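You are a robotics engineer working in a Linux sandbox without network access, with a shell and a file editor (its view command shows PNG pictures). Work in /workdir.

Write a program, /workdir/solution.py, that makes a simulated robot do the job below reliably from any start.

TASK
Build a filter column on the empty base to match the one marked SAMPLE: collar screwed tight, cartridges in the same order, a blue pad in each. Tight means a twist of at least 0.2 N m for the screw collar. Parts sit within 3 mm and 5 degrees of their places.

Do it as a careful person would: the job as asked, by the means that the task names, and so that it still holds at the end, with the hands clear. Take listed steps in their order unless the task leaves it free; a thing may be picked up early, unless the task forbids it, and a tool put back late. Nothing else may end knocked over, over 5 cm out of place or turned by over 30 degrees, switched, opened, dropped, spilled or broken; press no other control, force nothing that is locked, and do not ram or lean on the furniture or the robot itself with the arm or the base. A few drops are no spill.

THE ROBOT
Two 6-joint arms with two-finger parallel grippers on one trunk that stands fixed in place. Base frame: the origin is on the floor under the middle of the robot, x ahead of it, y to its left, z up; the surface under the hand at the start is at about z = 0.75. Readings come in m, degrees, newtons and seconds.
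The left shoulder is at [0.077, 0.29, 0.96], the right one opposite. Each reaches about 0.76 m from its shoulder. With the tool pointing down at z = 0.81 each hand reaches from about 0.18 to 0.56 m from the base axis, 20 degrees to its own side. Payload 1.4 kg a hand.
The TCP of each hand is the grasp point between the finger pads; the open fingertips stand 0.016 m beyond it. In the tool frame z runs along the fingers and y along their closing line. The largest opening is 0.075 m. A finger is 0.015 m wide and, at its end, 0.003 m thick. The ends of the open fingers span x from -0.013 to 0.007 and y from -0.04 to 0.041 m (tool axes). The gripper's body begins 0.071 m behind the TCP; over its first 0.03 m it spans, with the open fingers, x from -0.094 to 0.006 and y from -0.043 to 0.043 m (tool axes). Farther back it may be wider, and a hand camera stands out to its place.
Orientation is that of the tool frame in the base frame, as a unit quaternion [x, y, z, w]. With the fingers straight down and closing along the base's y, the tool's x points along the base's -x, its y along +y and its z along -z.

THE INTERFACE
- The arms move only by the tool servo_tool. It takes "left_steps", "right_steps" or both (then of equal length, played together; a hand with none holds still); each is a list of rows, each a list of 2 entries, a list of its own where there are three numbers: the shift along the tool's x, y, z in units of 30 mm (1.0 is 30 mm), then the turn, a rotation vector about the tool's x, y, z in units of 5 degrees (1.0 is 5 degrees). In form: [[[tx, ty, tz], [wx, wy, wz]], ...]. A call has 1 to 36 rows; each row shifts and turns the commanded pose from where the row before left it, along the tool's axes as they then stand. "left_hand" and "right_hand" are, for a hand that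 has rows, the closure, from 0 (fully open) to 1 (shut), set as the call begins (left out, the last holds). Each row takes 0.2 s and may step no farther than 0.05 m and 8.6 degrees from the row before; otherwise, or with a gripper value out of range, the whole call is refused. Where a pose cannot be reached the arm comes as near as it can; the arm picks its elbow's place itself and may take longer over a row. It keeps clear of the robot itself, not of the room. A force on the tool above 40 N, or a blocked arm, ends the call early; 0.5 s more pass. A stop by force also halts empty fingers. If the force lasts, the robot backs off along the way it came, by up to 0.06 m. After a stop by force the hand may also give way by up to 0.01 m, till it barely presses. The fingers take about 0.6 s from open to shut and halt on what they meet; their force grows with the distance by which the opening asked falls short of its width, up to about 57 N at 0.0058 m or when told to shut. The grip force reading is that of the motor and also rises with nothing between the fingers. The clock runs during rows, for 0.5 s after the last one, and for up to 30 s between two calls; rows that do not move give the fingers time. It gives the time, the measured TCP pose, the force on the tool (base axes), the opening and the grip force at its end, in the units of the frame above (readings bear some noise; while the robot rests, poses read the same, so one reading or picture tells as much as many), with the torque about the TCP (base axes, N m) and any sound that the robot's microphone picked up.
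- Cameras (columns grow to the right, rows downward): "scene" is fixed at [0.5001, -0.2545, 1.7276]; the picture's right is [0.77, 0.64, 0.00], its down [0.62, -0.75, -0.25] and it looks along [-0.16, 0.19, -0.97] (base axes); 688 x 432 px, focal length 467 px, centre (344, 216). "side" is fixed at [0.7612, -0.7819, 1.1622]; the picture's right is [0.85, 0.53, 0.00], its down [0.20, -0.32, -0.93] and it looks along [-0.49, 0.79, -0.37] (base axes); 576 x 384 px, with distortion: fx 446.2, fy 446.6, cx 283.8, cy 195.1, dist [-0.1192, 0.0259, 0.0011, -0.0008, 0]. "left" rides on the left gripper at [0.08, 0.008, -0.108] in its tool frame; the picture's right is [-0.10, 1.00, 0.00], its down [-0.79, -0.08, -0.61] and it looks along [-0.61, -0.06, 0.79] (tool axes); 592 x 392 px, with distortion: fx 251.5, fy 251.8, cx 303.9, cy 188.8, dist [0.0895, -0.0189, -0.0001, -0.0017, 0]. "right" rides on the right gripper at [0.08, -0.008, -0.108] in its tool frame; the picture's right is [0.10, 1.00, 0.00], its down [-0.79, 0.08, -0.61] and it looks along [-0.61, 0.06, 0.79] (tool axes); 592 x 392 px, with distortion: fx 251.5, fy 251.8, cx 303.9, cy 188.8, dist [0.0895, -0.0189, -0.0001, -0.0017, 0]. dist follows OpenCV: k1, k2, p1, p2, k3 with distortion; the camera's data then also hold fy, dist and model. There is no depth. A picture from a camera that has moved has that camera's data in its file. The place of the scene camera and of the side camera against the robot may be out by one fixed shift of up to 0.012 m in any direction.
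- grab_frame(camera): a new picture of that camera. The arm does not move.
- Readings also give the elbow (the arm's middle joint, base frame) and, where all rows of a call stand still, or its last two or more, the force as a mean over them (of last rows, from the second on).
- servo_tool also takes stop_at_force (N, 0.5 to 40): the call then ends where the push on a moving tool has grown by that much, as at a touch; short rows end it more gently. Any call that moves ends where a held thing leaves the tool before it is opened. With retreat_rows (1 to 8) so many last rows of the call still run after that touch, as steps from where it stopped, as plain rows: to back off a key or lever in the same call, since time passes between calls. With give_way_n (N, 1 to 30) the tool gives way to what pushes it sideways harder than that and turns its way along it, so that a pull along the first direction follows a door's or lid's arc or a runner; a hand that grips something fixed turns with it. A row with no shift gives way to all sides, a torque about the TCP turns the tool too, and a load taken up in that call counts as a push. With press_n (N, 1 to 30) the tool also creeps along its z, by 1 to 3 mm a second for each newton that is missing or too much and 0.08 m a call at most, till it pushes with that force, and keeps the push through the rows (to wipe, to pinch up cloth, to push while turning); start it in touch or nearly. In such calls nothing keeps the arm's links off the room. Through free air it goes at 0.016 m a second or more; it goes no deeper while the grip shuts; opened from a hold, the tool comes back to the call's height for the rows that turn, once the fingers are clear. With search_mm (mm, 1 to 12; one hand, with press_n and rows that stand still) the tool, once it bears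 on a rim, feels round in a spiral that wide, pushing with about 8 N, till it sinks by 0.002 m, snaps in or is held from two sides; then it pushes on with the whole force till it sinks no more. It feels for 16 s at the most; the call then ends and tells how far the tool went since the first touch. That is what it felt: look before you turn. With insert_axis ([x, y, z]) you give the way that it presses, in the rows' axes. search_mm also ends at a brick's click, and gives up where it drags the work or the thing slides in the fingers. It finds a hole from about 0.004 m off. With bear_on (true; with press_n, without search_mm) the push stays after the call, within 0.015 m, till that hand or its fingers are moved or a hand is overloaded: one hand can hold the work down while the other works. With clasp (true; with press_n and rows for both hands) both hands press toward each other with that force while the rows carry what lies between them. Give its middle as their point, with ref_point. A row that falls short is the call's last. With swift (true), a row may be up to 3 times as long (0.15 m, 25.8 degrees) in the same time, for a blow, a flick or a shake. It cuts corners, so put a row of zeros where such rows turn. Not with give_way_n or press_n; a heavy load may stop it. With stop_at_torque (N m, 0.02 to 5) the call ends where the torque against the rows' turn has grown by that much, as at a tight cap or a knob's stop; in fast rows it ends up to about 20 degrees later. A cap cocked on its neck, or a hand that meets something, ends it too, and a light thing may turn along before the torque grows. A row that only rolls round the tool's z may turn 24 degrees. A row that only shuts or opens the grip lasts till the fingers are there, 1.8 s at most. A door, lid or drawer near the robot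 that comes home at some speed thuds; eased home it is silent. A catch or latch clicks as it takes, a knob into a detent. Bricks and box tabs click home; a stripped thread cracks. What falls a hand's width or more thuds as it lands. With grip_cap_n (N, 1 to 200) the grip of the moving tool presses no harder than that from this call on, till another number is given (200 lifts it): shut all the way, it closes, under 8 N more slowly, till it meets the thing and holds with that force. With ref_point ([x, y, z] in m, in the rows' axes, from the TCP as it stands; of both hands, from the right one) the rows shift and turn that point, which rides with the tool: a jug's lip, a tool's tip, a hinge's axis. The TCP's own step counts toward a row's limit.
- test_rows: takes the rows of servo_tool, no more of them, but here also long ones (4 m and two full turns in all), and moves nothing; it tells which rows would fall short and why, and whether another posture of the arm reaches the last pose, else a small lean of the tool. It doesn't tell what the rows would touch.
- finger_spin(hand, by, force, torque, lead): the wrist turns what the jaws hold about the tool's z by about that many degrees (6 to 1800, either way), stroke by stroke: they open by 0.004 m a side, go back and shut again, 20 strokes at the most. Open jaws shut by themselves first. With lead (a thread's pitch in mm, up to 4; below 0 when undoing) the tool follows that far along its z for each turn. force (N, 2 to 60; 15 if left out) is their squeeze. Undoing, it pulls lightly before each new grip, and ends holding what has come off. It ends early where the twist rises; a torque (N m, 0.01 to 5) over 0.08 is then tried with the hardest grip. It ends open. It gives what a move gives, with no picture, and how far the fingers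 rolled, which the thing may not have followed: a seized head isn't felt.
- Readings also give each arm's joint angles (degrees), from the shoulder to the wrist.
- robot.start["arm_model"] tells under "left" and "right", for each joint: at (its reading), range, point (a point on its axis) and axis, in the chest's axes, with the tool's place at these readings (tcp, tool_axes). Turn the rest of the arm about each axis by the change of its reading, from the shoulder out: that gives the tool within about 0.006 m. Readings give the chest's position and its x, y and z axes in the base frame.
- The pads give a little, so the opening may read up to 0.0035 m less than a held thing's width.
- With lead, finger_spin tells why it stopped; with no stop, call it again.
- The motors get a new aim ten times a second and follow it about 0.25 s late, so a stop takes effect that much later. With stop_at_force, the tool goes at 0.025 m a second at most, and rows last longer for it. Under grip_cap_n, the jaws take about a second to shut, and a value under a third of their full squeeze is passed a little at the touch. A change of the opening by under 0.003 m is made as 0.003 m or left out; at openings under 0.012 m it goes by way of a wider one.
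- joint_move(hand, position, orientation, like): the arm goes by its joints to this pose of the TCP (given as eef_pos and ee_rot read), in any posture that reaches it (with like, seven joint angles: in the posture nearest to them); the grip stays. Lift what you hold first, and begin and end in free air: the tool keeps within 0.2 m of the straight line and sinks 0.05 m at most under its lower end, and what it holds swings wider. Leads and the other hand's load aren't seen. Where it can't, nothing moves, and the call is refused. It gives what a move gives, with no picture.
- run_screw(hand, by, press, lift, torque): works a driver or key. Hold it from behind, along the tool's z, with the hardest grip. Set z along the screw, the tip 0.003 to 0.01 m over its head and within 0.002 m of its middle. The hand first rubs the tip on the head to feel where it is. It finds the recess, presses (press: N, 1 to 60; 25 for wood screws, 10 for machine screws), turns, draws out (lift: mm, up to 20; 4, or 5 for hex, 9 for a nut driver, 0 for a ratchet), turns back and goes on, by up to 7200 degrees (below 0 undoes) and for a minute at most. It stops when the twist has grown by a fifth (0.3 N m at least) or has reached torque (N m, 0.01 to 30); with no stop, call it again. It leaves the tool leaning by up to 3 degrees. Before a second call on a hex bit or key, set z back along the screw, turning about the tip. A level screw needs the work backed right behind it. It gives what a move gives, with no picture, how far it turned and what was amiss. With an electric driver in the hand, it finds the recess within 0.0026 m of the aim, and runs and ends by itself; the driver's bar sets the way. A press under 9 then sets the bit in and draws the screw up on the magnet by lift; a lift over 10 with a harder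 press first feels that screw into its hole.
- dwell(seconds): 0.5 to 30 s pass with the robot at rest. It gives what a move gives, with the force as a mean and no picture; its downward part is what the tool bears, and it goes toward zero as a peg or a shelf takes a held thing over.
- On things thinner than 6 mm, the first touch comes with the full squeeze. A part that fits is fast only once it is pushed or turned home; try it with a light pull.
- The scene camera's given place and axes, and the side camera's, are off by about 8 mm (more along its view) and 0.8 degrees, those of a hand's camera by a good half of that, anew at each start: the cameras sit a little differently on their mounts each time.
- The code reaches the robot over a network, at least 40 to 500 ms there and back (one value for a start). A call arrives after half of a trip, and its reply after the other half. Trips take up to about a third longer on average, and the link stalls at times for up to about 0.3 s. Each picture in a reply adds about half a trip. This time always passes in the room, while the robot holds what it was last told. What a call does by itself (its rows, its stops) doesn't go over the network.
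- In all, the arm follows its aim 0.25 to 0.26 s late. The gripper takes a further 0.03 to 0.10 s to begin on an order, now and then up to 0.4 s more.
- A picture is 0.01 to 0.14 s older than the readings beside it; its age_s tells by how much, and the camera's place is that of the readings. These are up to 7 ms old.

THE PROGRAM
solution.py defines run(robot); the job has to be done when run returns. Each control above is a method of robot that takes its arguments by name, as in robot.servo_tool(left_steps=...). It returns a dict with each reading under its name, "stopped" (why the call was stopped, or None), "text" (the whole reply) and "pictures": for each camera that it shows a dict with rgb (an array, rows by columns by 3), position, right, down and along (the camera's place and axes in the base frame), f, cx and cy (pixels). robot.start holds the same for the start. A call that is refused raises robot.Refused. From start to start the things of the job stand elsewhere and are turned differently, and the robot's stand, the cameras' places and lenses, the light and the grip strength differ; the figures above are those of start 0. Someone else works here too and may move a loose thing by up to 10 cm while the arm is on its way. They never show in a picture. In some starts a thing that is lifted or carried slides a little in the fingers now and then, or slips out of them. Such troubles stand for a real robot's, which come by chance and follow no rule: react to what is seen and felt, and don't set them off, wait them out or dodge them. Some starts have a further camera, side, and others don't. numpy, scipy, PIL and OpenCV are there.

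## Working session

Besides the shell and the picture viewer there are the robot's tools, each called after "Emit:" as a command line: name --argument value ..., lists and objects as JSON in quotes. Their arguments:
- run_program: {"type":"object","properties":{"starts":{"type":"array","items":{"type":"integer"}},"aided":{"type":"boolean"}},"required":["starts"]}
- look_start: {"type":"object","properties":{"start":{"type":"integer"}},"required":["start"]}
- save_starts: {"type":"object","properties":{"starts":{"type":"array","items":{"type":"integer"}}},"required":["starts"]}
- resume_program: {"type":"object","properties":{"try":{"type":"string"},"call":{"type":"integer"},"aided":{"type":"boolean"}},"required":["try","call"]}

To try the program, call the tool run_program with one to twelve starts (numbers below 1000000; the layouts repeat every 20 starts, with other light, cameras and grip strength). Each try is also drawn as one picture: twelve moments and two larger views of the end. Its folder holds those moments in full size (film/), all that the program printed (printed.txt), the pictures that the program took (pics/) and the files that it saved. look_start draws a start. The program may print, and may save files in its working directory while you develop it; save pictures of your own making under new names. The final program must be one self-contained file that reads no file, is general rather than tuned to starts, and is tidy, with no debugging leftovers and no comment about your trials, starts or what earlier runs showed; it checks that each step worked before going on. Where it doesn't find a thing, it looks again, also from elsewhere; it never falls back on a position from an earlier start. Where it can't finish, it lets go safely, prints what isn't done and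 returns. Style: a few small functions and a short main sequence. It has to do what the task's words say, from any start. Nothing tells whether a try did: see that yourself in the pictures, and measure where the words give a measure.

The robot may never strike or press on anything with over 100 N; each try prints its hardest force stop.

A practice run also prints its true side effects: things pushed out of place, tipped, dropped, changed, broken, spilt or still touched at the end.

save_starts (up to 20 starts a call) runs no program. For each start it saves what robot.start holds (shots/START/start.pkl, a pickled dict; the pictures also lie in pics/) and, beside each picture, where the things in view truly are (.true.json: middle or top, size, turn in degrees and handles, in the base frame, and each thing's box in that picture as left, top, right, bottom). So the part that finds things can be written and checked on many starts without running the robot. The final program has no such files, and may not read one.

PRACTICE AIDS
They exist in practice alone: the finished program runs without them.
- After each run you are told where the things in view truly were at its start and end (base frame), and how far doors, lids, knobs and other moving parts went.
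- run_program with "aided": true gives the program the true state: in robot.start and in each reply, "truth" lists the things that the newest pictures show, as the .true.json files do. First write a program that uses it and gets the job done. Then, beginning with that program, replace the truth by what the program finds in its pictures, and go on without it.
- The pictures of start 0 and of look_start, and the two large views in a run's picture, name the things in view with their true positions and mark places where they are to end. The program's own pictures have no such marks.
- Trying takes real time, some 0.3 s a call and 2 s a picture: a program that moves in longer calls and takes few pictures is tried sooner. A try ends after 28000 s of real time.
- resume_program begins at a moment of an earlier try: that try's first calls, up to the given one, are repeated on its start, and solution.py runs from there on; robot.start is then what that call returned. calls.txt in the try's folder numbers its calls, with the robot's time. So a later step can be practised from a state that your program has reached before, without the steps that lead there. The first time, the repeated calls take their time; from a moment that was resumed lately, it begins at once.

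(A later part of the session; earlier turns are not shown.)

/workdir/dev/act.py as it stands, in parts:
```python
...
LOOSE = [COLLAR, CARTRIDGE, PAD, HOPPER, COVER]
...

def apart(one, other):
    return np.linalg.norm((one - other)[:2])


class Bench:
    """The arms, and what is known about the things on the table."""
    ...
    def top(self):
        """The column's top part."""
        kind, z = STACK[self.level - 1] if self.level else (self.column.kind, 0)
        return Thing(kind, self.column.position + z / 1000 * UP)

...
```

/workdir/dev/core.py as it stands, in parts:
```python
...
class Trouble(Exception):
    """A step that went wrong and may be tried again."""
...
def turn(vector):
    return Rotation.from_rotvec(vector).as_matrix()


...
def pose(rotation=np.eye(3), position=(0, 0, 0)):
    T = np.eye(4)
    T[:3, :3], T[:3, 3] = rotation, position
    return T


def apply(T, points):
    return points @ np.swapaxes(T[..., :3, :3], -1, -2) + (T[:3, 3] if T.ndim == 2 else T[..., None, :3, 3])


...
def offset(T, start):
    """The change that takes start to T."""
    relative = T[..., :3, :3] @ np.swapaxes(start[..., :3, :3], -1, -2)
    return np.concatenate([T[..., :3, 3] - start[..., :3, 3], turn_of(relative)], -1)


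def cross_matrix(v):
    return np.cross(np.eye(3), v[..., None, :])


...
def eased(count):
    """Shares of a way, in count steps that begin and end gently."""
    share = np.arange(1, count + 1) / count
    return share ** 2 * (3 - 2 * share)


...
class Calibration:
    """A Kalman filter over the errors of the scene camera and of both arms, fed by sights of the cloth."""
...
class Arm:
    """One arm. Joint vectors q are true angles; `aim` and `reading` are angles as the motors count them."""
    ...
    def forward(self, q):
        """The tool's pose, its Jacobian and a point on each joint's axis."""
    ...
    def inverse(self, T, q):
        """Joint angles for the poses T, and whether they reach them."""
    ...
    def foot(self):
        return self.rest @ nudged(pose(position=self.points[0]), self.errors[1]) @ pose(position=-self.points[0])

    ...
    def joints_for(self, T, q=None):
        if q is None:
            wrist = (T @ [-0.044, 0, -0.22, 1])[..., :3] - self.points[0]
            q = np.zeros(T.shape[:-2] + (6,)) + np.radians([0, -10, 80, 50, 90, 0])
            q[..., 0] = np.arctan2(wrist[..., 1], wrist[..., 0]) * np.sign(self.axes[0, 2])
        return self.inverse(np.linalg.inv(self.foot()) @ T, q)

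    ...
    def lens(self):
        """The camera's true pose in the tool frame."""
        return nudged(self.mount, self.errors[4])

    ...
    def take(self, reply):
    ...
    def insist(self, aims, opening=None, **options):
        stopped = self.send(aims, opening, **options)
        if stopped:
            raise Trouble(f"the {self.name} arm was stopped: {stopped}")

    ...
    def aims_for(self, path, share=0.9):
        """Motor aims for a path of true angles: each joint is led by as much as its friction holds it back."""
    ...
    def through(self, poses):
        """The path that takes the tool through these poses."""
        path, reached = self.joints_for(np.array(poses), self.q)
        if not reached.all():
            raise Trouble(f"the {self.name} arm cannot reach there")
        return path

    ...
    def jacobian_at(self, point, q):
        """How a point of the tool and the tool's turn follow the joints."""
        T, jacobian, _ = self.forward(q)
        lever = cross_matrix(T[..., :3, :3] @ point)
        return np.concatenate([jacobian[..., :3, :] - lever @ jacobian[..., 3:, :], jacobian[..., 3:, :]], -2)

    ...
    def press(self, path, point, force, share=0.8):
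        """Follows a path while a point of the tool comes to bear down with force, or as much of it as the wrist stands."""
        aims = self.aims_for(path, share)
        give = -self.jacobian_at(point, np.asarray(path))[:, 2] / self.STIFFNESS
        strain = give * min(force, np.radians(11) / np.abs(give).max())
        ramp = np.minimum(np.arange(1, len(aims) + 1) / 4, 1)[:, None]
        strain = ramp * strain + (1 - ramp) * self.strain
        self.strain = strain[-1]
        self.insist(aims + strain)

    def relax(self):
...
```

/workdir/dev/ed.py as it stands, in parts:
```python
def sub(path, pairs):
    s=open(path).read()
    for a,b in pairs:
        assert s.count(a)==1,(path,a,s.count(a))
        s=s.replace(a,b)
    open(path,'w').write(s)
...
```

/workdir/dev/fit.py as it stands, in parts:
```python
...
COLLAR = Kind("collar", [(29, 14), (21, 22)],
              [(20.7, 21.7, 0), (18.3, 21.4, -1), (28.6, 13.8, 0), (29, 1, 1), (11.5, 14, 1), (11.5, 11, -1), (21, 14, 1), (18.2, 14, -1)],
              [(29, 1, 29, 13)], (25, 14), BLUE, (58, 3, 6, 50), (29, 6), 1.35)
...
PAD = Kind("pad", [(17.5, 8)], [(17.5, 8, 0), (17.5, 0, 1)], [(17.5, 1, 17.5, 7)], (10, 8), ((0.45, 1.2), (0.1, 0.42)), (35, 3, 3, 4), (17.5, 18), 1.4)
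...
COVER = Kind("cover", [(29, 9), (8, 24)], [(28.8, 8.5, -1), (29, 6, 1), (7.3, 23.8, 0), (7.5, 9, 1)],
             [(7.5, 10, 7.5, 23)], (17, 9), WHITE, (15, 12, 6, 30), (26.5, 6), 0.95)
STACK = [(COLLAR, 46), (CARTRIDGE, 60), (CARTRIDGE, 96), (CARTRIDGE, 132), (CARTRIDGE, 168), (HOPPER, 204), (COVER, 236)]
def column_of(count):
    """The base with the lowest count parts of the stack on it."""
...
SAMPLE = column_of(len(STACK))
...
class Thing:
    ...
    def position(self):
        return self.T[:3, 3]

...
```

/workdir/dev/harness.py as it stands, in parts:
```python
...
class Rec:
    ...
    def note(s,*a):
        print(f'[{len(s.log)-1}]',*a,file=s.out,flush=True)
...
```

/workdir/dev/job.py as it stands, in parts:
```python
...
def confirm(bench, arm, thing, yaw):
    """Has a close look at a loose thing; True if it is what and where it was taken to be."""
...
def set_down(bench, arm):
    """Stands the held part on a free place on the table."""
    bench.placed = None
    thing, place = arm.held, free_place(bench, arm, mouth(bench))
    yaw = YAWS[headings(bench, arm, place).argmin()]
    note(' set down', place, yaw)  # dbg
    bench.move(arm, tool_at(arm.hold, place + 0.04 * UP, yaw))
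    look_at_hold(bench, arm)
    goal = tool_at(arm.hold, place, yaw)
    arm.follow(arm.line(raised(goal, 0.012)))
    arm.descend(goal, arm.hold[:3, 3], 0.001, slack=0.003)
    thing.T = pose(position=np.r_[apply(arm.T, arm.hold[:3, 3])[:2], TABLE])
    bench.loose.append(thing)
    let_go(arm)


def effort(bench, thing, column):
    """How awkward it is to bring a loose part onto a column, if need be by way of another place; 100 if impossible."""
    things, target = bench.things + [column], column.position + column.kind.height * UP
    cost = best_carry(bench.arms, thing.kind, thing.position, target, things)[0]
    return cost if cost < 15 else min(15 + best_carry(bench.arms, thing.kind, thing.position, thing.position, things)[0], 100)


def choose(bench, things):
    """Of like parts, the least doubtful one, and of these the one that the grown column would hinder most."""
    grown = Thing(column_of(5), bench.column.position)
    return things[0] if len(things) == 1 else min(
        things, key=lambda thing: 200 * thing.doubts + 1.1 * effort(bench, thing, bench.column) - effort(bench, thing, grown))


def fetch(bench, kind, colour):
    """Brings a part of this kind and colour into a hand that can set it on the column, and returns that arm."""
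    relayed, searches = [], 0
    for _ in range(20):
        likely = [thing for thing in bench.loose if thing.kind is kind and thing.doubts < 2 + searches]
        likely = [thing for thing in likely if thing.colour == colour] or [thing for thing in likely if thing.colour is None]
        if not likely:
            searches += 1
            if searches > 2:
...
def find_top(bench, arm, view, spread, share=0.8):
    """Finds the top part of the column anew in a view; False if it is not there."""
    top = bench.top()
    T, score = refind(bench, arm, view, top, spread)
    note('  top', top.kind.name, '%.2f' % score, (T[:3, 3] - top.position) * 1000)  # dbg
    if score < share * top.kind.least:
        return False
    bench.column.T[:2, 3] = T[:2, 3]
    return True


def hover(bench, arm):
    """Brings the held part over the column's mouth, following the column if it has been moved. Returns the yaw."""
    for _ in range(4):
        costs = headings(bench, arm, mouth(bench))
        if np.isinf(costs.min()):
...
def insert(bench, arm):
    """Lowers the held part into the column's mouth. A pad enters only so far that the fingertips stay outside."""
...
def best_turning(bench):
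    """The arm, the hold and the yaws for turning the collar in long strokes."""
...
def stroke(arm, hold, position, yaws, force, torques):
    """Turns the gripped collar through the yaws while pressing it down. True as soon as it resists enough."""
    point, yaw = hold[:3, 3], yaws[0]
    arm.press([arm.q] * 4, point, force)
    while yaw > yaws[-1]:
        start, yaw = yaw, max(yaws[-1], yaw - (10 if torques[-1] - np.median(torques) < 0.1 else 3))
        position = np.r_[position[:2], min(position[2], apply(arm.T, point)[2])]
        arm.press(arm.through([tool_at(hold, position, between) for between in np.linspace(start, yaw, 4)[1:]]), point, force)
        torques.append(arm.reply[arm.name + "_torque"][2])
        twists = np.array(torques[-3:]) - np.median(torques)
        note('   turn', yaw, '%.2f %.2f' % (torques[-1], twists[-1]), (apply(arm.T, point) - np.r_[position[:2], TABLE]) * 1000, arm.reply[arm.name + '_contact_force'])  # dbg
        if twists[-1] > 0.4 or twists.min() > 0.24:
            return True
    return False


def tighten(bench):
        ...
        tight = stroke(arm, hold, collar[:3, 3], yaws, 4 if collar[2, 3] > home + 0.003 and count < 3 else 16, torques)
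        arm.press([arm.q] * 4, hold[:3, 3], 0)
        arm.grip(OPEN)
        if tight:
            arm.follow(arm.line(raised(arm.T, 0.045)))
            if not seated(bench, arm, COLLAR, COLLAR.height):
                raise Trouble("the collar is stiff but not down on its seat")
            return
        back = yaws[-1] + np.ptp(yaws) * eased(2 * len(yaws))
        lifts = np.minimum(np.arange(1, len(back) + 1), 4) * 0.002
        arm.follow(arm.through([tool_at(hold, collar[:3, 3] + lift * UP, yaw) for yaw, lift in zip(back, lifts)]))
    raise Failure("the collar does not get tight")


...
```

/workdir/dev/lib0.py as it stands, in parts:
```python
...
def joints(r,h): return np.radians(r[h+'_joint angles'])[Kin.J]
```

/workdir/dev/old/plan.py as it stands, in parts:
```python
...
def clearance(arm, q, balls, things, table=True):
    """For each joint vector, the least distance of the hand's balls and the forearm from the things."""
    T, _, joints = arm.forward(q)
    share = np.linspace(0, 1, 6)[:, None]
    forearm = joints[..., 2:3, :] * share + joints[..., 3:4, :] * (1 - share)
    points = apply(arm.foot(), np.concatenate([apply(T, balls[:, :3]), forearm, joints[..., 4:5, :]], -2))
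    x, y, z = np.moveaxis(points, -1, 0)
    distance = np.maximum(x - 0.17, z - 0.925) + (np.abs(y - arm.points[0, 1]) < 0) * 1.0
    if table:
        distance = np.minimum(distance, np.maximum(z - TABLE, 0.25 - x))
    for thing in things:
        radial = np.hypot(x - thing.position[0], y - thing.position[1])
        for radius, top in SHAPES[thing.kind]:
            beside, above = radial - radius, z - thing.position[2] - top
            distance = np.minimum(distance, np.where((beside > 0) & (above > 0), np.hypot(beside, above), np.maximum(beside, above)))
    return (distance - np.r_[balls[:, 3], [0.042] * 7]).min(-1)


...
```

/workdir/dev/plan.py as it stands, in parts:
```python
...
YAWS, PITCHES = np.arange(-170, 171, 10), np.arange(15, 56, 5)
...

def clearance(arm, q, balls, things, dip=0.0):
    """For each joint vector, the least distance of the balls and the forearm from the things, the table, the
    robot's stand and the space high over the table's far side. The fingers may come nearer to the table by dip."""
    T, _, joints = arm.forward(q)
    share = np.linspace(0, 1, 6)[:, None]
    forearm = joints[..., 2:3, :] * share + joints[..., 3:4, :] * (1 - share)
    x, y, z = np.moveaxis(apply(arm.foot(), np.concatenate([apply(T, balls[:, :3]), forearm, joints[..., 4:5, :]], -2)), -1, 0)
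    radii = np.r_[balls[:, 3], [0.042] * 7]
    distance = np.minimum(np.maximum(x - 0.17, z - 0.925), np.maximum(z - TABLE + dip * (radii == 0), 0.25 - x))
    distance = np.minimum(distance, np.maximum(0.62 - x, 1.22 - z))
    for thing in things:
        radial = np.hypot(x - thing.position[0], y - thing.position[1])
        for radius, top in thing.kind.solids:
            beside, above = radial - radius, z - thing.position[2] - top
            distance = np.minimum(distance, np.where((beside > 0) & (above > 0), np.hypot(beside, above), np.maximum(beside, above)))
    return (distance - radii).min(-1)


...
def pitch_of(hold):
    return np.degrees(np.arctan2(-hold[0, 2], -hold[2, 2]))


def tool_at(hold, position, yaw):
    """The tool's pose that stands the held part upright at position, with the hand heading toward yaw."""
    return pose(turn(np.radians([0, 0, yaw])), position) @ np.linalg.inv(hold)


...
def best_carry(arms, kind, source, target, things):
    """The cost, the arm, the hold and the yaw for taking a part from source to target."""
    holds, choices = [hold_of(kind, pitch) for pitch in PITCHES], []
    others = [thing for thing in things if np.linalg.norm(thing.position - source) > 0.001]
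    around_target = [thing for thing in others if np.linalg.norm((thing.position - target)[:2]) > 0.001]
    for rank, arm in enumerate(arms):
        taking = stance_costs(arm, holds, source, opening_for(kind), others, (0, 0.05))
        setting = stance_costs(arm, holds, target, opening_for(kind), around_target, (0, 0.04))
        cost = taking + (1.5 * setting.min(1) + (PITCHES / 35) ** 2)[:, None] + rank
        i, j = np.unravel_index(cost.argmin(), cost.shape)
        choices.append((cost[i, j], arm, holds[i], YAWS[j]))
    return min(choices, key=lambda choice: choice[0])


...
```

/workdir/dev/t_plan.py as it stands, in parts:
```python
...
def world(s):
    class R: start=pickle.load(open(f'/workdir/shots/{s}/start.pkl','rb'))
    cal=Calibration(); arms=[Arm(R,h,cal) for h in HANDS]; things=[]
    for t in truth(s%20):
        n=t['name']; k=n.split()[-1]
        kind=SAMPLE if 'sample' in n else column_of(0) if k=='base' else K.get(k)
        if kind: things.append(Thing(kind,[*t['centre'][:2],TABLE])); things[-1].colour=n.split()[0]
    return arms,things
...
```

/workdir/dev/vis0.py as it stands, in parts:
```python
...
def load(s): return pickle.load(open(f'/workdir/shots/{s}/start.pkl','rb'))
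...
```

```bash
cd /workdir; grep -vE '   d |band|refind' runs/035_start213/notes.txt | grep -A12 'fetch pad None \[ 0.64' | head -16 | cut -c1-150; grep ' things ' runs/035_start213/notes.txt; cat dev/find.py; sed -n 1,60p dev/fit.py
```

```text
[247] fetch pad None [ 0.64 -0.13  0.75] right cost 3.2 yaw -10 pitch 35.0 False 378.5
[249]   sync [ 0.11 -0.01  0.1  -0.37 -0.    0.16] None
[250]  confirm pad None True [0.85] [-7.92 -8.36  0.  ]
[250] fetch pad None [ 0.38 -0.11  0.75] right cost 0.3 yaw 30 pitch 20.0 False 385.9
[252]   sync [-0.13  0.05  0.09 -0.31 -0.05  0.1 ] None
[253]  confirm pad None True [2.28] [-0.68  0.49  0.  ]
[255]  over 2.34 [0.05 0.29 0.  ] [-1.42 -2.45 -2.61]
[264]  at [-1.83  0.13 -1.32] [-0.33  0.37  0.32]
[267]   hold pad 29.2 [ 2.62  0.81 19.29] 2.08 2.34 [-0.15 -0.14  0.47] 2.2 [0.55]
[269]   hold pad 29.2 [ 2.61  0.66 18.8 ] 1.72 1.72 [-0.   -0.    0.21] 0.0 
[269]   top cartridge 1.84 [0.6 0.1 0. ]
[270]   line [-1.94 -1.17 -2.25]
[271]   hold pad 29.2 [ 2.53  0.66 18.61] 2.09 2.09 [-0.    0.   -0.33] 0.0 
--
[472] fetch pad None [ 0.64 -0.13  0.75] right cost inf yaw -170 pitch 15.0 True 708.9
[495] fetch pad None [ 0.64 -0.13  0.75] right cost inf yaw -170 pitch 15.0 True 755.4
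[26] things colu  0.506,0.096 s0.0 dinf; colu  0.538,-0.163 s0.0 dinf; pad  0.380,-0.106 s2.7 d0.28; pad  0.635,-0.134 s2.7 d0.34; hopp  0.535,-0.291 s2.8 d0.31; pad  0.386,0.142 s2.9 d0.26; pad  0.450,0.219 s2.7 d0.29; cove  0.420,-0.183 s2.6 d0.28; cart yellow 0.427,-0.294 s1.5 d0.29; coll  0.470,-0.041 s2.2 d0.30; cart  0.553,-0.367 s1.4 d0.40; cart black 0.420,-0.377 s1.3 d0.31; cart  0.513,-0.451 s0.9 d0.41; cart  0.720,-0.349 s0.8 d1.09
from fit import *

# ---------------------------------------------------------------- finding things

GRID = 0.002
FLOOR = np.eye(6)[:2]


def tint_of(colours):
    """Brightness, blueness and greenness of colours that are given as shares of white."""
    r, g, b = np.moveaxis(colours, -1, 0)
    return np.stack([(r + g + b) / 3, (b - r) / (r + g + b + 0.2), (2 * g - r - b) / (r + g + b + 0.2)], -1)


def colour_name(tint, dark):
    bright, blue, green = tint
    return "yellow" if blue < -0.09 else "green" if green > 0.055 else "black" if bright < dark else "white"


def around(image, radius, width=None):
    """The mean of a map over a disc, or over a ring of that width, about each of its points."""
    size = int(radius / GRID) + 3
    distance = GRID * np.hypot(*np.mgrid[-size:size + 1, -size:size + 1])
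    kernel = (distance <= radius) if width is None else (np.abs(distance - radius) <= width / 2)
    return cv2.filter2D(image.astype(np.float32), -1, kernel / kernel.sum())


class Chart:
    """A view laid flat on the table: where it shows the cloth, and its colours against the cloth's white."""

    def __init__(self, view):
        self.view, self.eye = view, view.T[:3, 3]
        self.points, colours, self.seen = from_above(view, min(1.0, 2.6 * (self.eye[2] - TABLE)), GRID)
        self.seen &= sample(view.shown, view.project(self.points)) > 0.9
        marks = np.zeros(self.seen.shape)
        marks[self.cells(on_table(view.T, view.corners))] = 1
        self.cloth = around(marks, 0.018) > 1e-4
        colours = cv2.GaussianBlur(colours, (0, 0), 1.0)
        grey = colours.mean(2)
        mean = around(grey, 0.009)
        spread = np.sqrt(np.maximum(around(grey * grey, 0.009) - mean ** 2, 0))
        near = around(marks, 0.012) > 1e-4
        self.white = self.spread_out(colours, near & (grey > mean + 0.8 * spread))
        self.pattern = spread / (self.spread_out(spread[..., None], near)[..., 0] + 1)
        self.tint = tint_of(colours / (self.white + 1))

    @staticmethod
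    def spread_out(values, known):
        weighted = np.dstack([values * known[..., None], known]).astype(np.float32)
        weighted = cv2.blur(cv2.blur(weighted, (35, 35)), (35, 35)) + 0.01 * weighted.mean((0, 1)) + 1e-9
        return weighted[..., :-1] / weighted[..., -1:]

    def cells(self, points):
        """Where points appear in the chart, held within its border."""
        flat = self.eye + (points - self.eye) * (self.eye[2] - TABLE) / np.maximum(self.eye[2] - points[..., 2:], 1e-3)
        index = np.clip((flat - self.points[0, 0])[..., :2] / GRID, 0, np.array(self.seen.shape) - 1).round().astype(int)
        return index[..., 0], index[..., 1]

    def blot(self, thing):
        """Leaves out what a thing covers."""
        for corners in thing.hulls() if thing.found else []:
            hull = cv2.convexHull(np.stack(self.cells(corners)[::-1], -1).astype(np.int32))
            self.seen = self.seen & (cv2.fillConvexPoly(np.ones(self.seen.shape, np.uint8), hull, 0) > 0)

    def bare(self, thing):
        """Whether plain cloth shows where the thing should be."""
        cells = self.cells(thing.position + circle(0.004, min(thing.kind.height, 0.026), 4))
        within = all(0 < index.min() and index.max() < size - 1 for index, size in zip(cells, self.seen.shape))
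        return within and self.seen[cells].all() and self.cloth[cells].all() and self.pattern[cells].min() > 0.75

    def candidates(self, kind):
        """Places on the table where a part of this kind would match the colours, each with its outline's score."""
        radius, height = np.array(kind.face) / 1000
        if self.eye[2] < TABLE + height + 0.04:
            return []
        scale = (self.eye[2] - TABLE) / (self.eye[2] - TABLE - height)
        low, high = np.array(kind.tint).T
        match = self.seen & ((self.tint[..., :2] > low) & (self.tint[..., :2] < high)).all(2)
        match &= (kind.blue | (self.pattern < 0.4)) & (self.tint[..., 2] < 0.1)
        good = around(match, radius * scale, 0.004) > (0.35 if kind.name == "column" else 0.75)
        good &= around(match, (kind.radius + 0.012) * scale, 0.004) < 0.3
        places = self.eye + (self.points[good] - self.eye) / scale - height * UP
        places = places[places[:, 0] < 0.78]
        places = places[around(self.cloth, kind.radius + 0.025, 0.02)[self.cells(places)] > 0.3]
        found = []
        tiles = (places[:, :2] // 0.05) @ [1, 1000]
        for tile in np.unique(tiles):
            here = places[tiles == tile]
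            changes = np.c_[here - here.mean(0), np.zeros((len(here), 3))]
            scores = outline_scores(self.view, kind, pose(position=here.mean(0)), changes, 0.8 if self.eye[2] > 1.4 else 1.6)
            found.append((scores.max(), Thing(kind, here[scores.argmax()])))
        return found

    def detect(self, kinds, least=0.5):
        found = []
        for score, thing in sorted(sum(map(self.candidates, kinds), []), key=lambda entry: -entry[0]):
            apart = all(np.linalg.norm(thing.position - other.position) > 0.9 * (thing.kind.radius + other.kind.radius) for other in found)
            if score > least and apart:
                thing.score, thing.seen_from = score, np.linalg.norm(thing.position - self.eye)
                found.append(thing)
        return found

    def band(self, position):
        """The tint of the band of the cartridge there, or None if the view does not show it well."""
        toward = self.eye - position
        out = circle(1, 0, 72)
        facing = 0.021 * out[out @ toward > 0.35 * np.hypot(*toward[:2])]
        pixels = self.view.project(position + np.vstack([facing + z * UP for z in (0.0095, 0.011, 0.0125)]))
        if np.linalg.norm(toward) > 0.34 or toward[2] > 2.2 * np.hypot(*toward[:2]) or sample(self.view.shown, pixels).mean() < 0.9:
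            return None
        bright, blue, green = tint_of(sample(self.view.rgb, pixels) / self.white[self.cells(np.r_[position[:2], TABLE])]).T
        return np.array([np.percentile(bright, 25), np.median(blue), np.percentile(green, 70)])

    def colour(self, cartridge):
        """The colour of a loose cartridge. Its filling tells black from white better than the lettered band does."""
        band = self.band(cartridge.position)
        if band is not None:
            band[0] = (band[0] + np.median(self.tint[self.cells(cartridge.position + circle(0.006, 0.026))][:, 0])) / 2
            note('   band', cartridge.position, band, colour_name(band, 0.44))  # dbg
            return colour_name(band, 0.44)
        return None
from core import *

# ---------------------------------------------------------------- the round parts

class Kind:
    """The shape and colour of a round part. Lengths are in mm from the middle of its underside.

    solids: the cylinders (radius, top) that cover it.
    rings: its circular edges (radius, height, the side that shows: 1 near, -1 far, 0 both).
    walls: its straight flanks (radius, height, radius, height).
    face, tint: a circle (radius, height) on it, and the least and most brightness and blueness there.
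    grip: width, height of the fingertips, length of finger that overlaps, squeeze (N).
    foot: the radius of its underside, and how deep that enters the part below.
    least: the score from which its outline counts as seen by a hand's camera.
    """

    def __init__(self, name, solids, rings, walls, face, tint, grip=None, foot=(0, 0), least=0.8):
        self.name, self.rings, self.walls, self.face, self.tint, self.least = name, rings, walls, face, tint, least
        self.blue = tint[1][0] > 0
        self.solids, (self.foot, self.sink) = np.array(solids) / 1000, np.array(foot) / 1000
        self.radius, self.height = self.solids.max(0)
        if grip:
            self.width, self.tips, self.overlap = np.array(grip[:3]) / 1000
            self.squeeze = grip[3]


BLUE, WHITE = ((0.2, 0.9), (0.2, 0.7)), ((0.75, 2.0), (-0.07, 0.09))
COLLAR = Kind("collar", [(29, 14), (21, 22)],
              [(20.7, 21.7, 0), (18.3, 21.4, -1), (28.6, 13.8, 0), (29, 1, 1), (11.5, 14, 1), (11.5, 11, -1), (21, 14, 1), (18.2, 14, -1)],
              [(29, 1, 29, 13)], (25, 14), BLUE, (58, 3, 6, 50), (29, 6), 1.35)
CARTRIDGE = Kind("cartridge", [(21, 44)],
                 [(20.7, 43.6, 0), (18.8, 43.6, 0), (21, 13.7, 1), (20.7, 8, 1), (17.8, 0.3, 1), (16.8, 26, -1)],
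                 [(21, 9, 21, 43), (21, 8.5, 21, 13.5), (17.8, 1, 17.8, 5)], (5, 26), ((0.0, 1.2), (-0.16, 0.07)), (42, 16, 12, 40), (17.8, 8))
PAD = Kind("pad", [(17.5, 8)], [(17.5, 8, 0), (17.5, 0, 1)], [(17.5, 1, 17.5, 7)], (10, 8), ((0.45, 1.2), (0.1, 0.42)), (35, 3, 3, 4), (17.5, 18), 1.4)
HOPPER = Kind("hopper", [(29, 38)], [(28.8, 37.7, 0), (27, 37.7, 0), (17.8, 0.3, 1)],
              [(29, 26, 29, 37), (20.7, 9, 28.5, 23.5)], (23, 36), ((0.1, 0.9), (0.2, 0.7)), (58, 21, 9, 25), (17.8, 8), 1.8)
COVER = Kind("cover", [(29, 9), (8, 24)], [(28.8, 8.5, -1), (29, 6, 1), (7.3, 23.8, 0), (7.5, 9, 1)],
             [(7.5, 10, 7.5, 23)], (17, 9), WHITE, (15, 12, 6, 30), (26.5, 6), 0.95)
STACK = [(COLLAR, 46), (CARTRIDGE, 60), (CARTRIDGE, 96), (CARTRIDGE, 132), (CARTRIDGE, 168), (HOPPER, 204), (COVER, 236)]


def column_of(count):
    """The base with the lowest count parts of the stack on it."""
    solids, rings, walls = [(52, 10), (26, 56)], [(50.7, 10, 0), (51.8, 8.5, 1), (52, 1.5, 1), (25.3, 10, 0)], [(25.4, 12, 25.4, 46)]
    if not count:
        rings += [(26, 49, 1), (26, 53, 1), (25, 56.3, -1)]
    for level, (kind, z) in enumerate(STACK[:count], 1):
        solids += [(1000 * radius, 1000 * top + z) for radius, top in kind.solids]
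        rings += [(r, h + z, side if level == count else 1) for r, h, side in kind.rings if level == count or r > 20]
        walls += [(r0, z0 + z, r1, z1 + z) for r0, z0, r1, z1 in kind.walls]
    return Kind("column", solids, rings, walls, (39, 10), ((0.3, 1.6), (-0.08, 0.12)))


SAMPLE = column_of(len(STACK))
SAMPLE.solids[0] = 0.056, 0.045


class Thing:
    def __init__(self, kind, position):
        self.kind, self.T = kind, pose(position=position)
```

```bash
cd /workdir/dev; cat > t_lag.py <<'E'
from core import *
import pickle,sys
np.set_printoptions(precision=1,suppress=True,linewidth=200)
def lags(run):
    log=pickle.load(open(f'/workdir/runs/{run}/log.pkl','rb'))
    class R: start=log[0][2]
    arm=Arm(R,'right',Calibration()); cmd=None; out=[]
    for n,(name,kw,r) in enumerate(log):
        if name=='joint_move' and kw['hand']=='right': cmd=pose(Rotation.from_quat(kw['orientation']).as_matrix(),kw['position'])
        if name=='servo_tool' and 'right_steps' in kw and cmd is not None:
            for t,w in kw['right_steps']: cmd=cmd@pose(turn(np.radians(np.array(w)*5)),np.array(t)*0.03)
            arm.take(r); T=arm.forward(arm.reading)[0]; o=offset(cmd,T); q=arm.inverse(cmd,arm.reading)[0]
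            out.append((n,np.degrees(q-arm.reading),np.linalg.norm(o[:3])*1000,np.degrees(np.linalg.norm(o[3:])),r['right_contact_force'][2],r['right_torque'][2],r['stopped']))
            if r['stopped']: cmd=T
    return out
if __name__=='__main__':
    for run in sys.argv[1:]:
        o=lags(run); big=[e for e in o if e[3]>7]
        print(run,len(big))
        for e in (big if '215' in run else sorted(big,key=lambda e:-e[3])[:2]): print('  ',e[0],e[1],'%.0f mm %.1f deg F %.1f T %.2f'%e[2:6],bool(e[6]))
E
python t_lag.py 035_start215 035_start213 035_start219 $(cd ../runs; ls -d 033*)
```

```text
035_start215 30
   126 [-0.   7.4  3.2  6.7  4.5 -0. ] 115 mm 17.8 deg F 16.3 T 0.04 False
   127 [0.5 5.8 3.2 7.6 5.3 1.2] 106 mm 17.8 deg F 15.4 T 0.15 False
   128 [0.5 5.4 4.2 7.9 4.8 2.1] 112 mm 18.8 deg F 15.1 T 0.14 False
   129 [0.4 5.6 4.  9.1 3.4 1.5] 116 mm 19.3 deg F 15.1 T 0.12 False
   130 [ 0.4  6.   3.9 10.6  2.   0.8] 125 mm 20.6 deg F 2.6 T -0.02 True
   178 [ 0.1  7.3  3.8  7.8  4.  -0. ] 123 mm 19.2 deg F 16.6 T -0.08 False
   179 [0.5 5.3 4.5 7.8 4.7 1. ] 113 mm 18.5 deg F 13.8 T 0.15 False
   180 [0.5 5.4 4.5 8.8 3.7 1. ] 117 mm 19.2 deg F 14.9 T 0.12 False
   181 [ 0.6  5.8  4.3 10.2  2.5  0.7] 126 mm 20.5 deg F 1.9 T -0.06 True
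   224 [-0.   7.   3.6  6.2  4.7 -0.1] 114 mm 17.5 deg F 15.9 T 0.01 False
   225 [0.5 5.3 4.5 6.2 5.5 1.6] 106 mm 17.5 deg F 15.7 T 0.15 False
   226 [0.5 5.5 4.2 7.8 4.6 1.5] 112 mm 18.6 deg F 15.9 T 0.15 False
   227 [0.5 5.7 3.9 9.2 3.5 1.4] 117 mm 19.3 deg F 15.3 T 0.16 False
   228 [ 0.4  6.1  3.8 10.5  2.2  0.8] 125 mm 20.6 deg F 1.7 T -0.05 True
   270 [-0.   7.   3.4  6.4  4.5 -0.2] 112 mm 17.3 deg F 17.0 T 0.12 False
   271 [0.6 5.7 3.2 7.3 5.7 0.9] 105 mm 17.5 deg F 14.6 T 0.13 False
   272 [0.6 5.5 3.9 8.  5.  1.3] 112 mm 18.5 deg F 15.6 T 0.20 False
   273 [0.6 5.5 4.1 8.8 4.  1.5] 116 mm 19.1 deg F 14.3 T 0.11 False
   274 [0.5 5.3 4.6 8.7 2.8 1.4] 119 mm 19.1 deg F 14.1 T 0.14 False
   275 [ 0.6  5.6  2.7 11.   1.6  0.7] 115 mm 19.4 deg F 3.0 T -0.12 True
   317 [ 0.   7.2  3.7  6.6  4.6 -0.1] 117 mm 18.0 deg F 16.5 T -0.05 False
   318 [0.6 5.5 3.8 6.9 5.8 1.1] 106 mm 17.5 deg F 14.3 T 0.15 False
   319 [0.6 5.4 4.3 7.6 5.2 1.7] 112 mm 18.5 deg F 15.3 T 0.18 False
   320 [0.5 5.5 4.2 8.8 3.9 1.5] 117 mm 19.2 deg F 15.5 T 0.12 False
   321 [ 0.5  6.1  3.7 10.6  2.5  0.8] 125 mm 20.6 deg F 2.0 T -0.02 True
   365 [-0.1  7.3  3.3  6.3  4.6 -0.1] 115 mm 17.5 deg F 16.7 T 0.08 False
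   366 [0.5 5.2 4.5 6.2 5.5 1.3] 106 mm 17.3 deg F 15.7 T 0.18 False
   367 [0.5 5.4 4.3 7.6 4.7 1.5] 112 mm 18.4 deg F 15.8 T 0.13 False
   368 [0.5 5.6 4.  9.  3.7 1.5] 116 mm 19.3 deg F 14.0 T 0.12 False
   369 [ 0.4  6.1  3.7 10.6  2.1  0.4] 124 mm 20.4 deg F 2.7 T -0.03 True
035_start213 29
   179 [-0.5  6.7  2.1  2.4  1.1  1.8] 75 mm 11.3 deg F 15.5 T 0.12 False
   180 [-0.4  6.5  2.6  1.9  1.1  1.7] 75 mm 11.1 deg F 17.0 T 0.17 False
035_start219 30
   160 [-0.4  7.   3.1  1.   1.2  1.6] 81 mm 11.3 deg F 19.7 T 0.12 False
   206 [-0.3  6.5  4.1  0.1  1.5  2.5] 81 mm 11.3 deg F 21.1 T 0.38 False
033_start200 29
   176 [0.3 7.4 2.3 5.2 1.3 1.4] 94 mm 15.0 deg F 17.3 T 0.12 False
   154 [0.3 7.4 2.4 5.2 0.7 1.4] 94 mm 14.9 deg F 18.3 T 0.09 False
033_start201 29
   186 [0.2 7.7 2.5 7.2 0.2 1.7] 111 mm 17.2 deg F 17.9 T 0.10 False
   185 [0.2 7.1 3.5 6.6 0.7 1.3] 111 mm 17.2 deg F 17.3 T 0.12 False
033_start202 29
   147 [-0.4  7.2  3.1  0.6  1.3  1.7] 83 mm 11.1 deg F 19.4 T 0.14 False
   169 [0.1 7.  3.4 0.6 1.4 1.5] 83 mm 11.1 deg F 19.7 T 0.11 False
033_start203 42
   170 [0.3 6.9 2.5 4.2 0.8 1.5] 87 mm 13.4 deg F 16.5 T 0.10 False
   145 [0.2 6.9 2.3 4.2 1.  1.7] 87 mm 13.4 deg F 16.6 T 0.15 False
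033_start204 42
   135 [0.3 7.5 1.8 4.1 0.7 2.1] 86 mm 13.3 deg F 16.9 T 0.16 False
   185 [0.3 7.  2.6 3.7 1.1 1.7] 86 mm 13.3 deg F 17.3 T 0.12 False
033_start206 43
   182 [0.4 7.4 3.1 7.  1.  1.6] 109 mm 17.5 deg F 18.0 T 0.16 False
   133 [0.5 7.  4.  6.5 1.1 1.7] 110 mm 17.4 deg F 17.0 T 0.13 False
033_start208 30
   176 [0.2 6.7 2.9 3.5 1.1 1.8] 88 mm 13.1 deg F 16.4 T 0.12 False
   177 [0.3 6.8 2.9 3.3 1.  1.8] 89 mm 13.0 deg F 17.0 T 0.12 False
033_start209 31
   201 [ 0.1  6.4  3.9 -0.4  1.6  2.8] 76 mm 10.5 deg F 20.5 T 0.43 False
   200 [ 0.2  6.3  3.7 -0.2  1.6  2.7] 75 mm 10.5 deg F 20.6 T 0.40 False
033_start210 40
   156 [0.5 7.2 4.1 4.1 1.8 1.6] 99 mm 15.6 deg F 20.9 T 0.13 False
   132 [0.3 7.3 4.  3.9 1.  1.8] 99 mm 15.4 deg F 19.4 T 0.16 False
033_start211 31
   149 [-0.3  6.7  2.   2.3  1.3  1.7] 75 mm 11.2 deg F 17.0 T 0.17 False
   197 [ 0.3  6.3  4.6 -0.4  1.7  2.6] 84 mm 11.2 deg F 21.4 T 0.40 False
```

```bash
cd /workdir/runs; for r in 033* 035_start213 035_start219; do echo $r $(grep -m1 'tighten' $r/notes.txt | sed 's/.*\] //' ) $(grep '   turn' $r/notes.txt | tail -7 | awk '{printf "%s ",$5}') F $(grep '   turn' $r/notes.txt | tail -1 | sed 's/.*, //'); done
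```

```text
033_start200 25.0 146.4 -0.04 -0.02 0.10 0.22 0.31 0.30 0.35 F 16.1]
033_start201 30.0 184.7 -0.04 0.02 0.04 0.17 0.25 0.30 0.28 F 14.6]
033_start202 15.0 157.1 0.02 0.00 0.05 0.23 0.25 0.30 0.30 F 18.2]
033_start203 20.0 153.6 0.11 0.15 0.20 0.22 0.27 0.33 0.34 F 14.2]
033_start204 20.0 160.8 0.12 0.15 0.20 0.20 0.27 0.32 0.32 F 14.7]
033_start206 30.0 166.0 0.17 0.17 0.28 0.23 0.32 0.36 0.39 F 15.2]
033_start208 20.0 156.7 -0.04 0.01 0.18 0.23 0.30 0.37 0.37 F 15.1]
033_start209 15.0 159.0 0.02 0.06 0.17 0.24 0.25 0.28 0.31 F 20.5]
033_start210 20.0 156.8 -0.09 0.02 0.08 0.23 0.27 0.33 0.35 F 15.2]
033_start211 15.0 141.8 -0.01 0.09 0.19 0.23 0.27 0.36 0.31 F 17.8]
035_start213 15.0 141.6 -0.03 -0.05 0.00 0.16 0.26 0.26 0.28 F 13.6]
035_start219 15.0 147.4 -0.03 0.08 0.18 0.23 0.26 0.26 0.34 F 14.5]
```

```bash
cd /workdir/dev; cat > t_lag2.py <<'E'
from t_lag import *
for run in sys.argv[1:]:
    log=pickle.load(open(f'/workdir/runs/{run}/log.pkl','rb'))
    class R: start=log[0][2]
    arm=Arm(R,'right',Calibration()); rows=[]
    for e in lags(run):
        if e[3]>9:
            arm.take(log[e[0]][2]); g=np.degrees(-arm.jacobian_at(np.array([0.005,0,0.018]),arm.reading)[2]/arm.STIFFNESS*16)
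            rows.append((g[3],e[1][3],g[4],e[1][4],e[4]))
    rows=np.array(rows); print(run,'nominal nod max %.1f'%rows[:,0].max(),'lag-nominal %.1f..%.1f'%((rows[:,1]-rows[:,0]).min(),(rows[:,1]-rows[:,0]).max()))
    if '215' in run: print(rows[:5])
E
python t_lag2.py 035_start215 035_start213 033_start200 033_start201 033_start206 033_start210 033_start203
cat > t_turn2.py <<'E'
from t_plan import *
from job import *
import act
for s in range(20):
    arms,things=world(s); col=[t for t in things if t.colour=='column'][0]
    b=Bench.__new__(Bench); b.arms=arms; b.column=col; b.level=1; col.kind=column_of(1); b.placed=None
    b.sample=[t for t in things if t.kind is SAMPLE][0]; b.loose=[t for t in things if t.kind in LOOSE and t.kind is not COLLAR]
    arm,hold,yaws=best_turning(b)
    q=arm.joints_for(np.array([tool_at(hold,b.top().position,y) for y in yaws]))[0]
    g=np.degrees(np.abs(arm.jacobian_at(hold[:3,3],q)[:,2]/arm.STIFFNESS*16)).max(1)
    print(s,col.position[:2].round(2),arm.name,round(pitch_of(hold)),yaws[0],yaws[-1],g.round(1))
E
python t_turn2.py
```

```text
035_start215 nominal nod max 12.1 lag-nominal -2.7..-0.3
[[ 7.3  6.7  5.4  4.5 16.3]
 [ 9.   7.6  4.8  5.3 15.4]
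 [10.1  7.9  3.7  4.8 15.1]
 [11.1  9.1  2.5  3.4 15.1]
 [12.1 10.6  1.3  2.   2.6]]
035_start213 nominal nod max 1.8 lag-nominal -1.1..1.3
033_start200 nominal nod max 4.2 lag-nominal -0.1..2.1
033_start201 nominal nod max 8.5 lag-nominal -3.2..-0.0
033_start206 nominal nod max 6.8 lag-nominal -1.4..1.5
033_start210 nominal nod max 3.6 lag-nominal -1.7..1.7
033_start203 nominal nod max 4.7 lag-nominal -2.2..0.5
0 [ 0.54 -0.09] right 20 70 -30 [5.8 5.8 5.8 5.8 5.8 5.8 5.8 5.8 5.8 5.8 5.8]
1 [ 0.54 -0.01] right 35 80 -20 [6.2 7.3 8.4 9.1 9.6 9.7 9.5 9.  8.1 7.  6.2]
2 [ 0.54 -0.13] right 15 70 -30 [5.5 5.5 5.5 5.5 5.5 5.5 5.5 5.5 5.5 5.5 5.5]
3 [ 0.56 -0.14] right 20 70 -30 [5.8 5.8 5.8 5.8 5.8 5.8 5.8 5.8 5.8 5.8 5.8]
4 [ 0.53 -0.07] right 20 80 -20 [5.8 5.8 5.8 5.8 5.8 5.8 5.8 5.8 5.8 5.8 5.8]
5 [ 0.48 -0.03] right 15 80 -20 [5.5 5.5 5.5 5.5 5.5 5.5 5.5 5.5 5.5 5.5 5.5]
6 [ 0.55 -0.05] right 25 70 -20 [6. 6. 6. 6. 6. 6. 6. 6. 6. 6.]
7 [ 0.53 -0.14] right 15 70 -30 [5.4 5.4 5.4 5.4 5.4 5.4 5.4 5.4 5.4 5.4 5.4]
8 [ 0.57 -0.15] right 25 70 -30 [5.9 5.9 5.9 5.9 5.9 5.9 5.9 5.9 5.9 5.9 5.9]
9 [ 0.48 -0.1 ] right 15 80 -20 [5.2 5.2 5.2 5.2 5.2 5.2 5.2 5.2 5.2 5.2 5.2]
10 [ 0.5  -0.02] right 20 80 -20 [5.8 5.8 5.8 5.8 5.8 5.8 5.8 5.8 5.8 5.8 5.8]
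11 [ 0.55 -0.16] right 15 70 -30 [5.6 5.6 5.6 5.6 5.6 5.6 5.6 5.6 5.6 5.6 5.6]
12 [ 0.59 -0.09] right 35 70 -30 [6.3 7.4 8.4 9.2 9.6 9.7 9.5 9.  8.1 7.  6.3]
13 [ 0.54 -0.17] right 15 60 -40 [5.5 5.5 5.5 5.5 5.5 5.5 5.5 5.5 5.5 5.5 5.5]
14 [0.59 0.05] left 35 10 -70 [7.7 8.7 9.3 9.7 9.7 9.4 8.7 7.8 6.6]
15 [ 0.64 -0.16] right 40 60 -30 [ 7.4  8.9 10.1 11.  11.4 11.5 11.2 10.5  9.4  8. ]
16 [ 0.5  -0.16] right 15 70 -30 [5. 5. 5. 5. 5. 5. 5. 5. 5. 5. 5.]
17 [ 0.58 -0.07] right 30 70 -20 [6.2 6.2 7.  7.5 7.8 7.8 7.6 7.1 6.4 6.2]
18 [ 0.51 -0.1 ] right 15 70 -30 [5.5 5.5 5.5 5.5 5.5 5.5 5.5 5.5 5.5 5.5 5.5]
19 [ 0.51 -0.12] right 15 70 -30 [5.4 5.4 5.4 5.4 5.4 5.4 5.4 5.4 5.4 5.4 5.4]
```

```bash
cd /workdir/dev; cat > t_eff.py <<'E'
from t_plan import *
from job import *
for s in range(20):
    arms,things=world(s); col=[t for t in things if t.colour=='column'][0]
    b=Bench.__new__(Bench); b.arms=arms; b.column=col; b.level=1; col.kind=column_of(1); b.placed=None
    b.sample=[t for t in things if t.kind is SAMPLE][0]; b.loose=[t for t in things if t.kind in LOOSE and t.kind is not COLLAR]
    t0=time.time()
    for t in b.loose:
        if effort(b,t,Thing(column_of(6 if t.kind is COVER else 5),col.position))>6:
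            print(s,t.colour,t.position[:2].round(2),'col',col.position[:2].round(2),[int(round(effort(b,t,Thing(column_of(l),col.position)))) for l in range(1,7)])
print(time.time()-t0)
E
python t_eff.py
```

```text
2 strainer [0.46 0.25] col [ 0.54 -0.13] [3, 5, 5, 9, 18, 18]
6 strainer [0.64 0.11] col [ 0.55 -0.05] [4, 5, 6, 7, 9, 11]
7 strainer [0.64 0.04] col [ 0.53 -0.14] [9, 9, 9, 9, 9, 9]
11 strainer [0.51 0.25] col [ 0.55 -0.16] [7, 18, 18, 18, 18, 18]
12 strainer [0.36 0.34] col [ 0.59 -0.09] [6, 7, 10, 17, 17, 17]
12 strainer [0.57 0.13] col [ 0.59 -0.09] [7, 7, 7, 7, 7, 7]
13 strainer [ 0.64 -0.14] col [ 0.54 -0.17] [2, 4, 7, 100, 100, 100]
14 granite [ 0.5  -0.29] col [0.59 0.05] [2, 2, 3, 5, 8, 15]
14 dust [ 0.53 -0.18] col [0.59 0.05] [2, 2, 3, 5, 8, 8]
15 dust [ 0.4 -0.3] col [ 0.64 -0.16] [1, 1, 2, 3, 3, 8]
3.4824788570404053
```

```bash
cd /workdir/dev; mkdir -p bak035 && cp core.py fit.py find.py plan.py act.py job.py bak035/; cat > /tmp/e.py <<'E'
import sys; sys.path.insert(0,'/workdir/dev')
from ed import *
sub('core.py',[('''or as much of it as the wrist stands."""
        aims = self.aims_for(path, share)
        give = -self.jacobian_at(point, np.asarray(path))[:, 2] / self.STIFFNESS
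        strain = give * min(force, np.radians(11) / np.abs(give).max())
        ramp = np.minimum(np.arange(1, len(aims) + 1) / 4, 1)[:, None]
        strain = ramp * strain + (1 - ramp) * self.strain
        self.strain = strain[-1]
        self.insist(aims + strain)
''','''or with what the wrist stands. Returns that."""
        aims = self.aims_for(path, share)
        give = -self.jacobian_at(point, np.asarray(path))[:, 2] / self.STIFFNESS
        force = min(force, np.radians(9) / np.abs(give).max())
        ramp = np.minimum(np.arange(1, len(aims) + 1) / 4, 1)[:, None]
        strain = ramp * give * force + (1 - ramp) * self.strain
        self.strain = strain[-1]
        self.insist(aims + strain)
        return force
''')])
sub('plan.py',[('''def clearance(arm, q, balls, things, dip=0.0):''','''def distance_from(things, points):
    """How far each point lies outside the nearest of the things."""
    distance = np.full(points.shape[:-1], np.inf)
    for thing in things:
        radial = np.hypot(points[..., 0] - thing.position[0], points[..., 1] - thing.position[1])
        for radius, top in thing.kind.solids:
            beside, above = radial - radius, points[..., 2] - thing.position[2] - top
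            distance = np.minimum(distance, np.where((beside > 0) & (above > 0), np.hypot(beside, above), np.maximum(beside, above)))
    return distance


def clearance(arm, q, balls, things, dip=0.0):'''),
('''    x, y, z = np.moveaxis(apply(arm.foot(), np.concatenate([apply(T, balls[:, :3]), forearm, joints[..., 4:5, :]], -2)), -1, 0)
    radii = np.r_[balls[:, 3], [0.042] * 7]
''','''    points = apply(arm.foot(), np.concatenate([apply(T, balls[:, :3]), forearm, joints[..., 4:5, :]], -2))
    x, z, radii = points[..., 0], points[..., 2], np.r_[balls[:, 3], [0.042] * 7]
'''),
('''    distance = np.minimum(distance, np.maximum(0.62 - x, 1.22 - z))
    for thing in things:
        radial = np.hypot(x - thing.position[0], y - thing.position[1])
        for radius, top in thing.kind.solids:
            beside, above = radial - radius, z - thing.position[2] - top
            distance = np.minimum(distance, np.where((beside > 0) & (above > 0), np.hypot(beside, above), np.maximum(beside, above)))
    return (distance - radii).min(-1)
''','''    return (np.min([distance, np.maximum(0.62 - x, 1.22 - z), distance_from(things, points)], 0) - radii).min(-1)
'''),
('''    i, j = np.unravel_index(cost.argmin(), cost.shape)
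    if np.isinf(cost[i, j]):
        raise Trouble(f"the {arm.name} hand has no place''','''    eyes = np.array([[apply(tool_at(hold, point, heading), arm.lens[:3, 3]) for heading in YAWS] for hold in holds])
    others = [thing for thing in things if apart(thing.position, point) > 0.001]
    cost += 10 * np.clip(1 - distance_from(others, np.linspace(point, eyes, 20)).min(0) / 0.025, 0, 1)
    i, j = np.unravel_index(cost.argmin(), cost.shape)
    if np.isinf(cost[i, j]):
        raise Trouble(f"the {arm.name} hand has no place'''),
('''if np.linalg.norm((thing.position - target)[:2]) > 0.001]''','''if apart(thing.position, target) > 0.001]'''),
])
sub('act.py',[('''def apart(one, other):
    return np.linalg.norm((one - other)[:2])


''','')])
sub('core.py',[('''def cross_matrix(v):''','''def apart(one, other):
    return np.linalg.norm((one - other)[:2])


def cross_matrix(v):''')])
sub('find.py',[('''            apart = all(np.linalg.norm(thing.position - other.position) > 0.9 * (thing.kind.radius + other.kind.radius) for other in found)
            if score > least and apart:''','''            alone = all(apart(thing.position, other.position) > 0.9 * (thing.kind.radius + other.kind.radius) for other in found)
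            if score > least and alone:''')])
sub('job.py',[('''    """Of like parts, the least doubtful one, and of these the one that the grown column would hinder most."""''','''    """Of like parts, one that is not in doubt and that the grown column would hinder."""'''),
('200 * thing.doubts','40 * thing.doubts'),
('''def fetch(bench, kind, colour):''','''def clear_behind(bench):
    """Moves the parts that the growing column would soon put out of reach to a free place."""
    grown = Thing(column_of(min(bench.level + 2, len(STACK) - 1)), bench.column.position)
    for thing in list(bench.loose):
        if thing in bench.loose and thing.doubts < 2 and effort(bench, thing, grown) == 100 > effort(bench, thing, bench.column):
            _, arm, hold, yaw = best_carry(bench.arms, thing.kind, thing.position, thing.position, bench.things)
            note('clear behind', thing.kind.name, thing.position)  # dbg
            if confirm(bench, arm, thing, yaw):
                take(bench, arm, thing, hold, yaw)
                set_down(bench, arm)


def fetch(bench, kind, colour):'''),
('''            bench.placed = None
            arm = fetch(bench, kind, colour)''','''            bench.placed = None
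            if kind is not PAD:
                clear_behind(bench)
            arm = fetch(bench, kind, colour)'''),
('''    """Turns the gripped collar through the yaws while pressing it down. True as soon as it resists enough."""
    point, yaw = hold[:3, 3], yaws[0]
    arm.press([arm.q] * 4, point, force)
''','''    """Turns the gripped collar through the yaws while pressing it down. True as soon as it resists enough.

    The push keeps the base from turning along, so a stiff collar is not turned where the push has weakened.
    """
    point, yaw = hold[:3, 3], yaws[0]
    full = arm.press([arm.q] * 4, point, force)
'''),
('''        arm.press(arm.through([tool_at(hold, position, between) for between in np.linspace(start, yaw, 4)[1:]]), point, force)
''','''        push = arm.press(arm.through([tool_at(hold, position, between) for between in np.linspace(start, yaw, 4)[1:]]), point, force)
'''),
('''            return True
    return False


def tighten''','''            return True
        if twists.min() > 0.12 and push < 0.85 * full:
            break
    return False


def tighten'''),
('''        back = yaws[-1] + np.ptp(yaws) * eased(2 * len(yaws))
''','''        back = end + (yaws[0] - end) * eased(2 * len(yaws))
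'''),
])
E
python /tmp/e.py; grep -n "def stroke" -A48 job.py | head -70
```

```text
401:def stroke(arm, hold, position, yaws, force, torques):
402-    """Turns the gripped collar through the yaws while pressing it down. True as soon as it resists enough.
403-
404-    The push keeps the base from turning along, so a stiff collar is not turned where the push has weakened.
405-    """
406-    point, yaw = hold[:3, 3], yaws[0]
407-    full = arm.press([arm.q] * 4, point, force)
408-    while yaw > yaws[-1]:
409-        start, yaw = yaw, max(yaws[-1], yaw - (10 if torques[-1] - np.median(torques) < 0.1 else 3))
410-        position = np.r_[position[:2], min(position[2], apply(arm.T, point)[2])]
411-        push = arm.press(arm.through([tool_at(hold, position, between) for between in np.linspace(start, yaw, 4)[1:]]), point, force)
412-        torques.append(arm.reply[arm.name + "_torque"][2])
413-        twists = np.array(torques[-3:]) - np.median(torques)
414-        note('   turn', yaw, '%.2f %.2f' % (torques[-1], twists[-1]), (apply(arm.T, point) - np.r_[position[:2], TABLE]) * 1000, arm.reply[arm.name + '_contact_force'])  # dbg
415-        if twists[-1] > 0.4 or twists.min() > 0.24:
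416-            return True
417-        if twists.min() > 0.12 and push < 0.85 * full:
418-            break
419-    return False
420-
421-
422-def tighten(bench):
423-    """Screws the collar down, stroke by stroke, till it is tight on its seat."""
424-    arm, hold, yaws = best_turning(bench)
425-    home, torques = bench.top().position[2], [0.12] * 9
426-    note('tighten', arm.name, yaws, pitch_of(hold).round(), arm.reply['t'])  # dbg
427-    collar = raised(bench.top().T, 0.003)
428-    bench.move(arm, tool_at(hold, collar[:3, 3] + 0.04 * UP, yaws[0]), OPEN)
429-    for count in range(int(1000 / max(np.ptp(yaws), 30)) + 1):
430-        arm.sync()
431-        collar, score = fit_outline([bench.look(arm)], COLLAR, collar, SPACE * 0.002)
432-        note('  stroke', '%.2f' % score, (collar[:3, 3] - bench.column.position) * 1000)  # dbg
433-        if score < 0.7 * COLLAR.least:
434-            raise Trouble("the collar is not where it was")
435-        bench.column.T[:2, 3], goal = collar[:2, 3], tool_at(hold, collar[:3, 3], yaws[0])
436-        if not count:
437-            arm.follow(arm.line(raised(goal, 0.012)))
438-        arm.descend(goal, hold[:3, 3], slack=0.001)
439-        arm.grip(0, COLLAR.squeeze)
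440-        tight = stroke(arm, hold, collar[:3, 3], yaws, 4 if collar[2, 3] > home + 0.003 and count < 3 else 16, torques)
441-        arm.press([arm.q] * 4, hold[:3, 3], 0)
442-        arm.grip(OPEN)
443-        if tight:
444-            arm.follow(arm.line(raised(arm.T, 0.045)))
445-            if not seated(bench, arm, COLLAR, COLLAR.height):
446-                raise Trouble("the collar is stiff but not down on its seat")
447-            return
448-        back = end + (yaws[0] - end) * eased(2 * len(yaws))
449-        lifts = np.minimum(np.arange(1, len(back) + 1), 4) * 0.002
```

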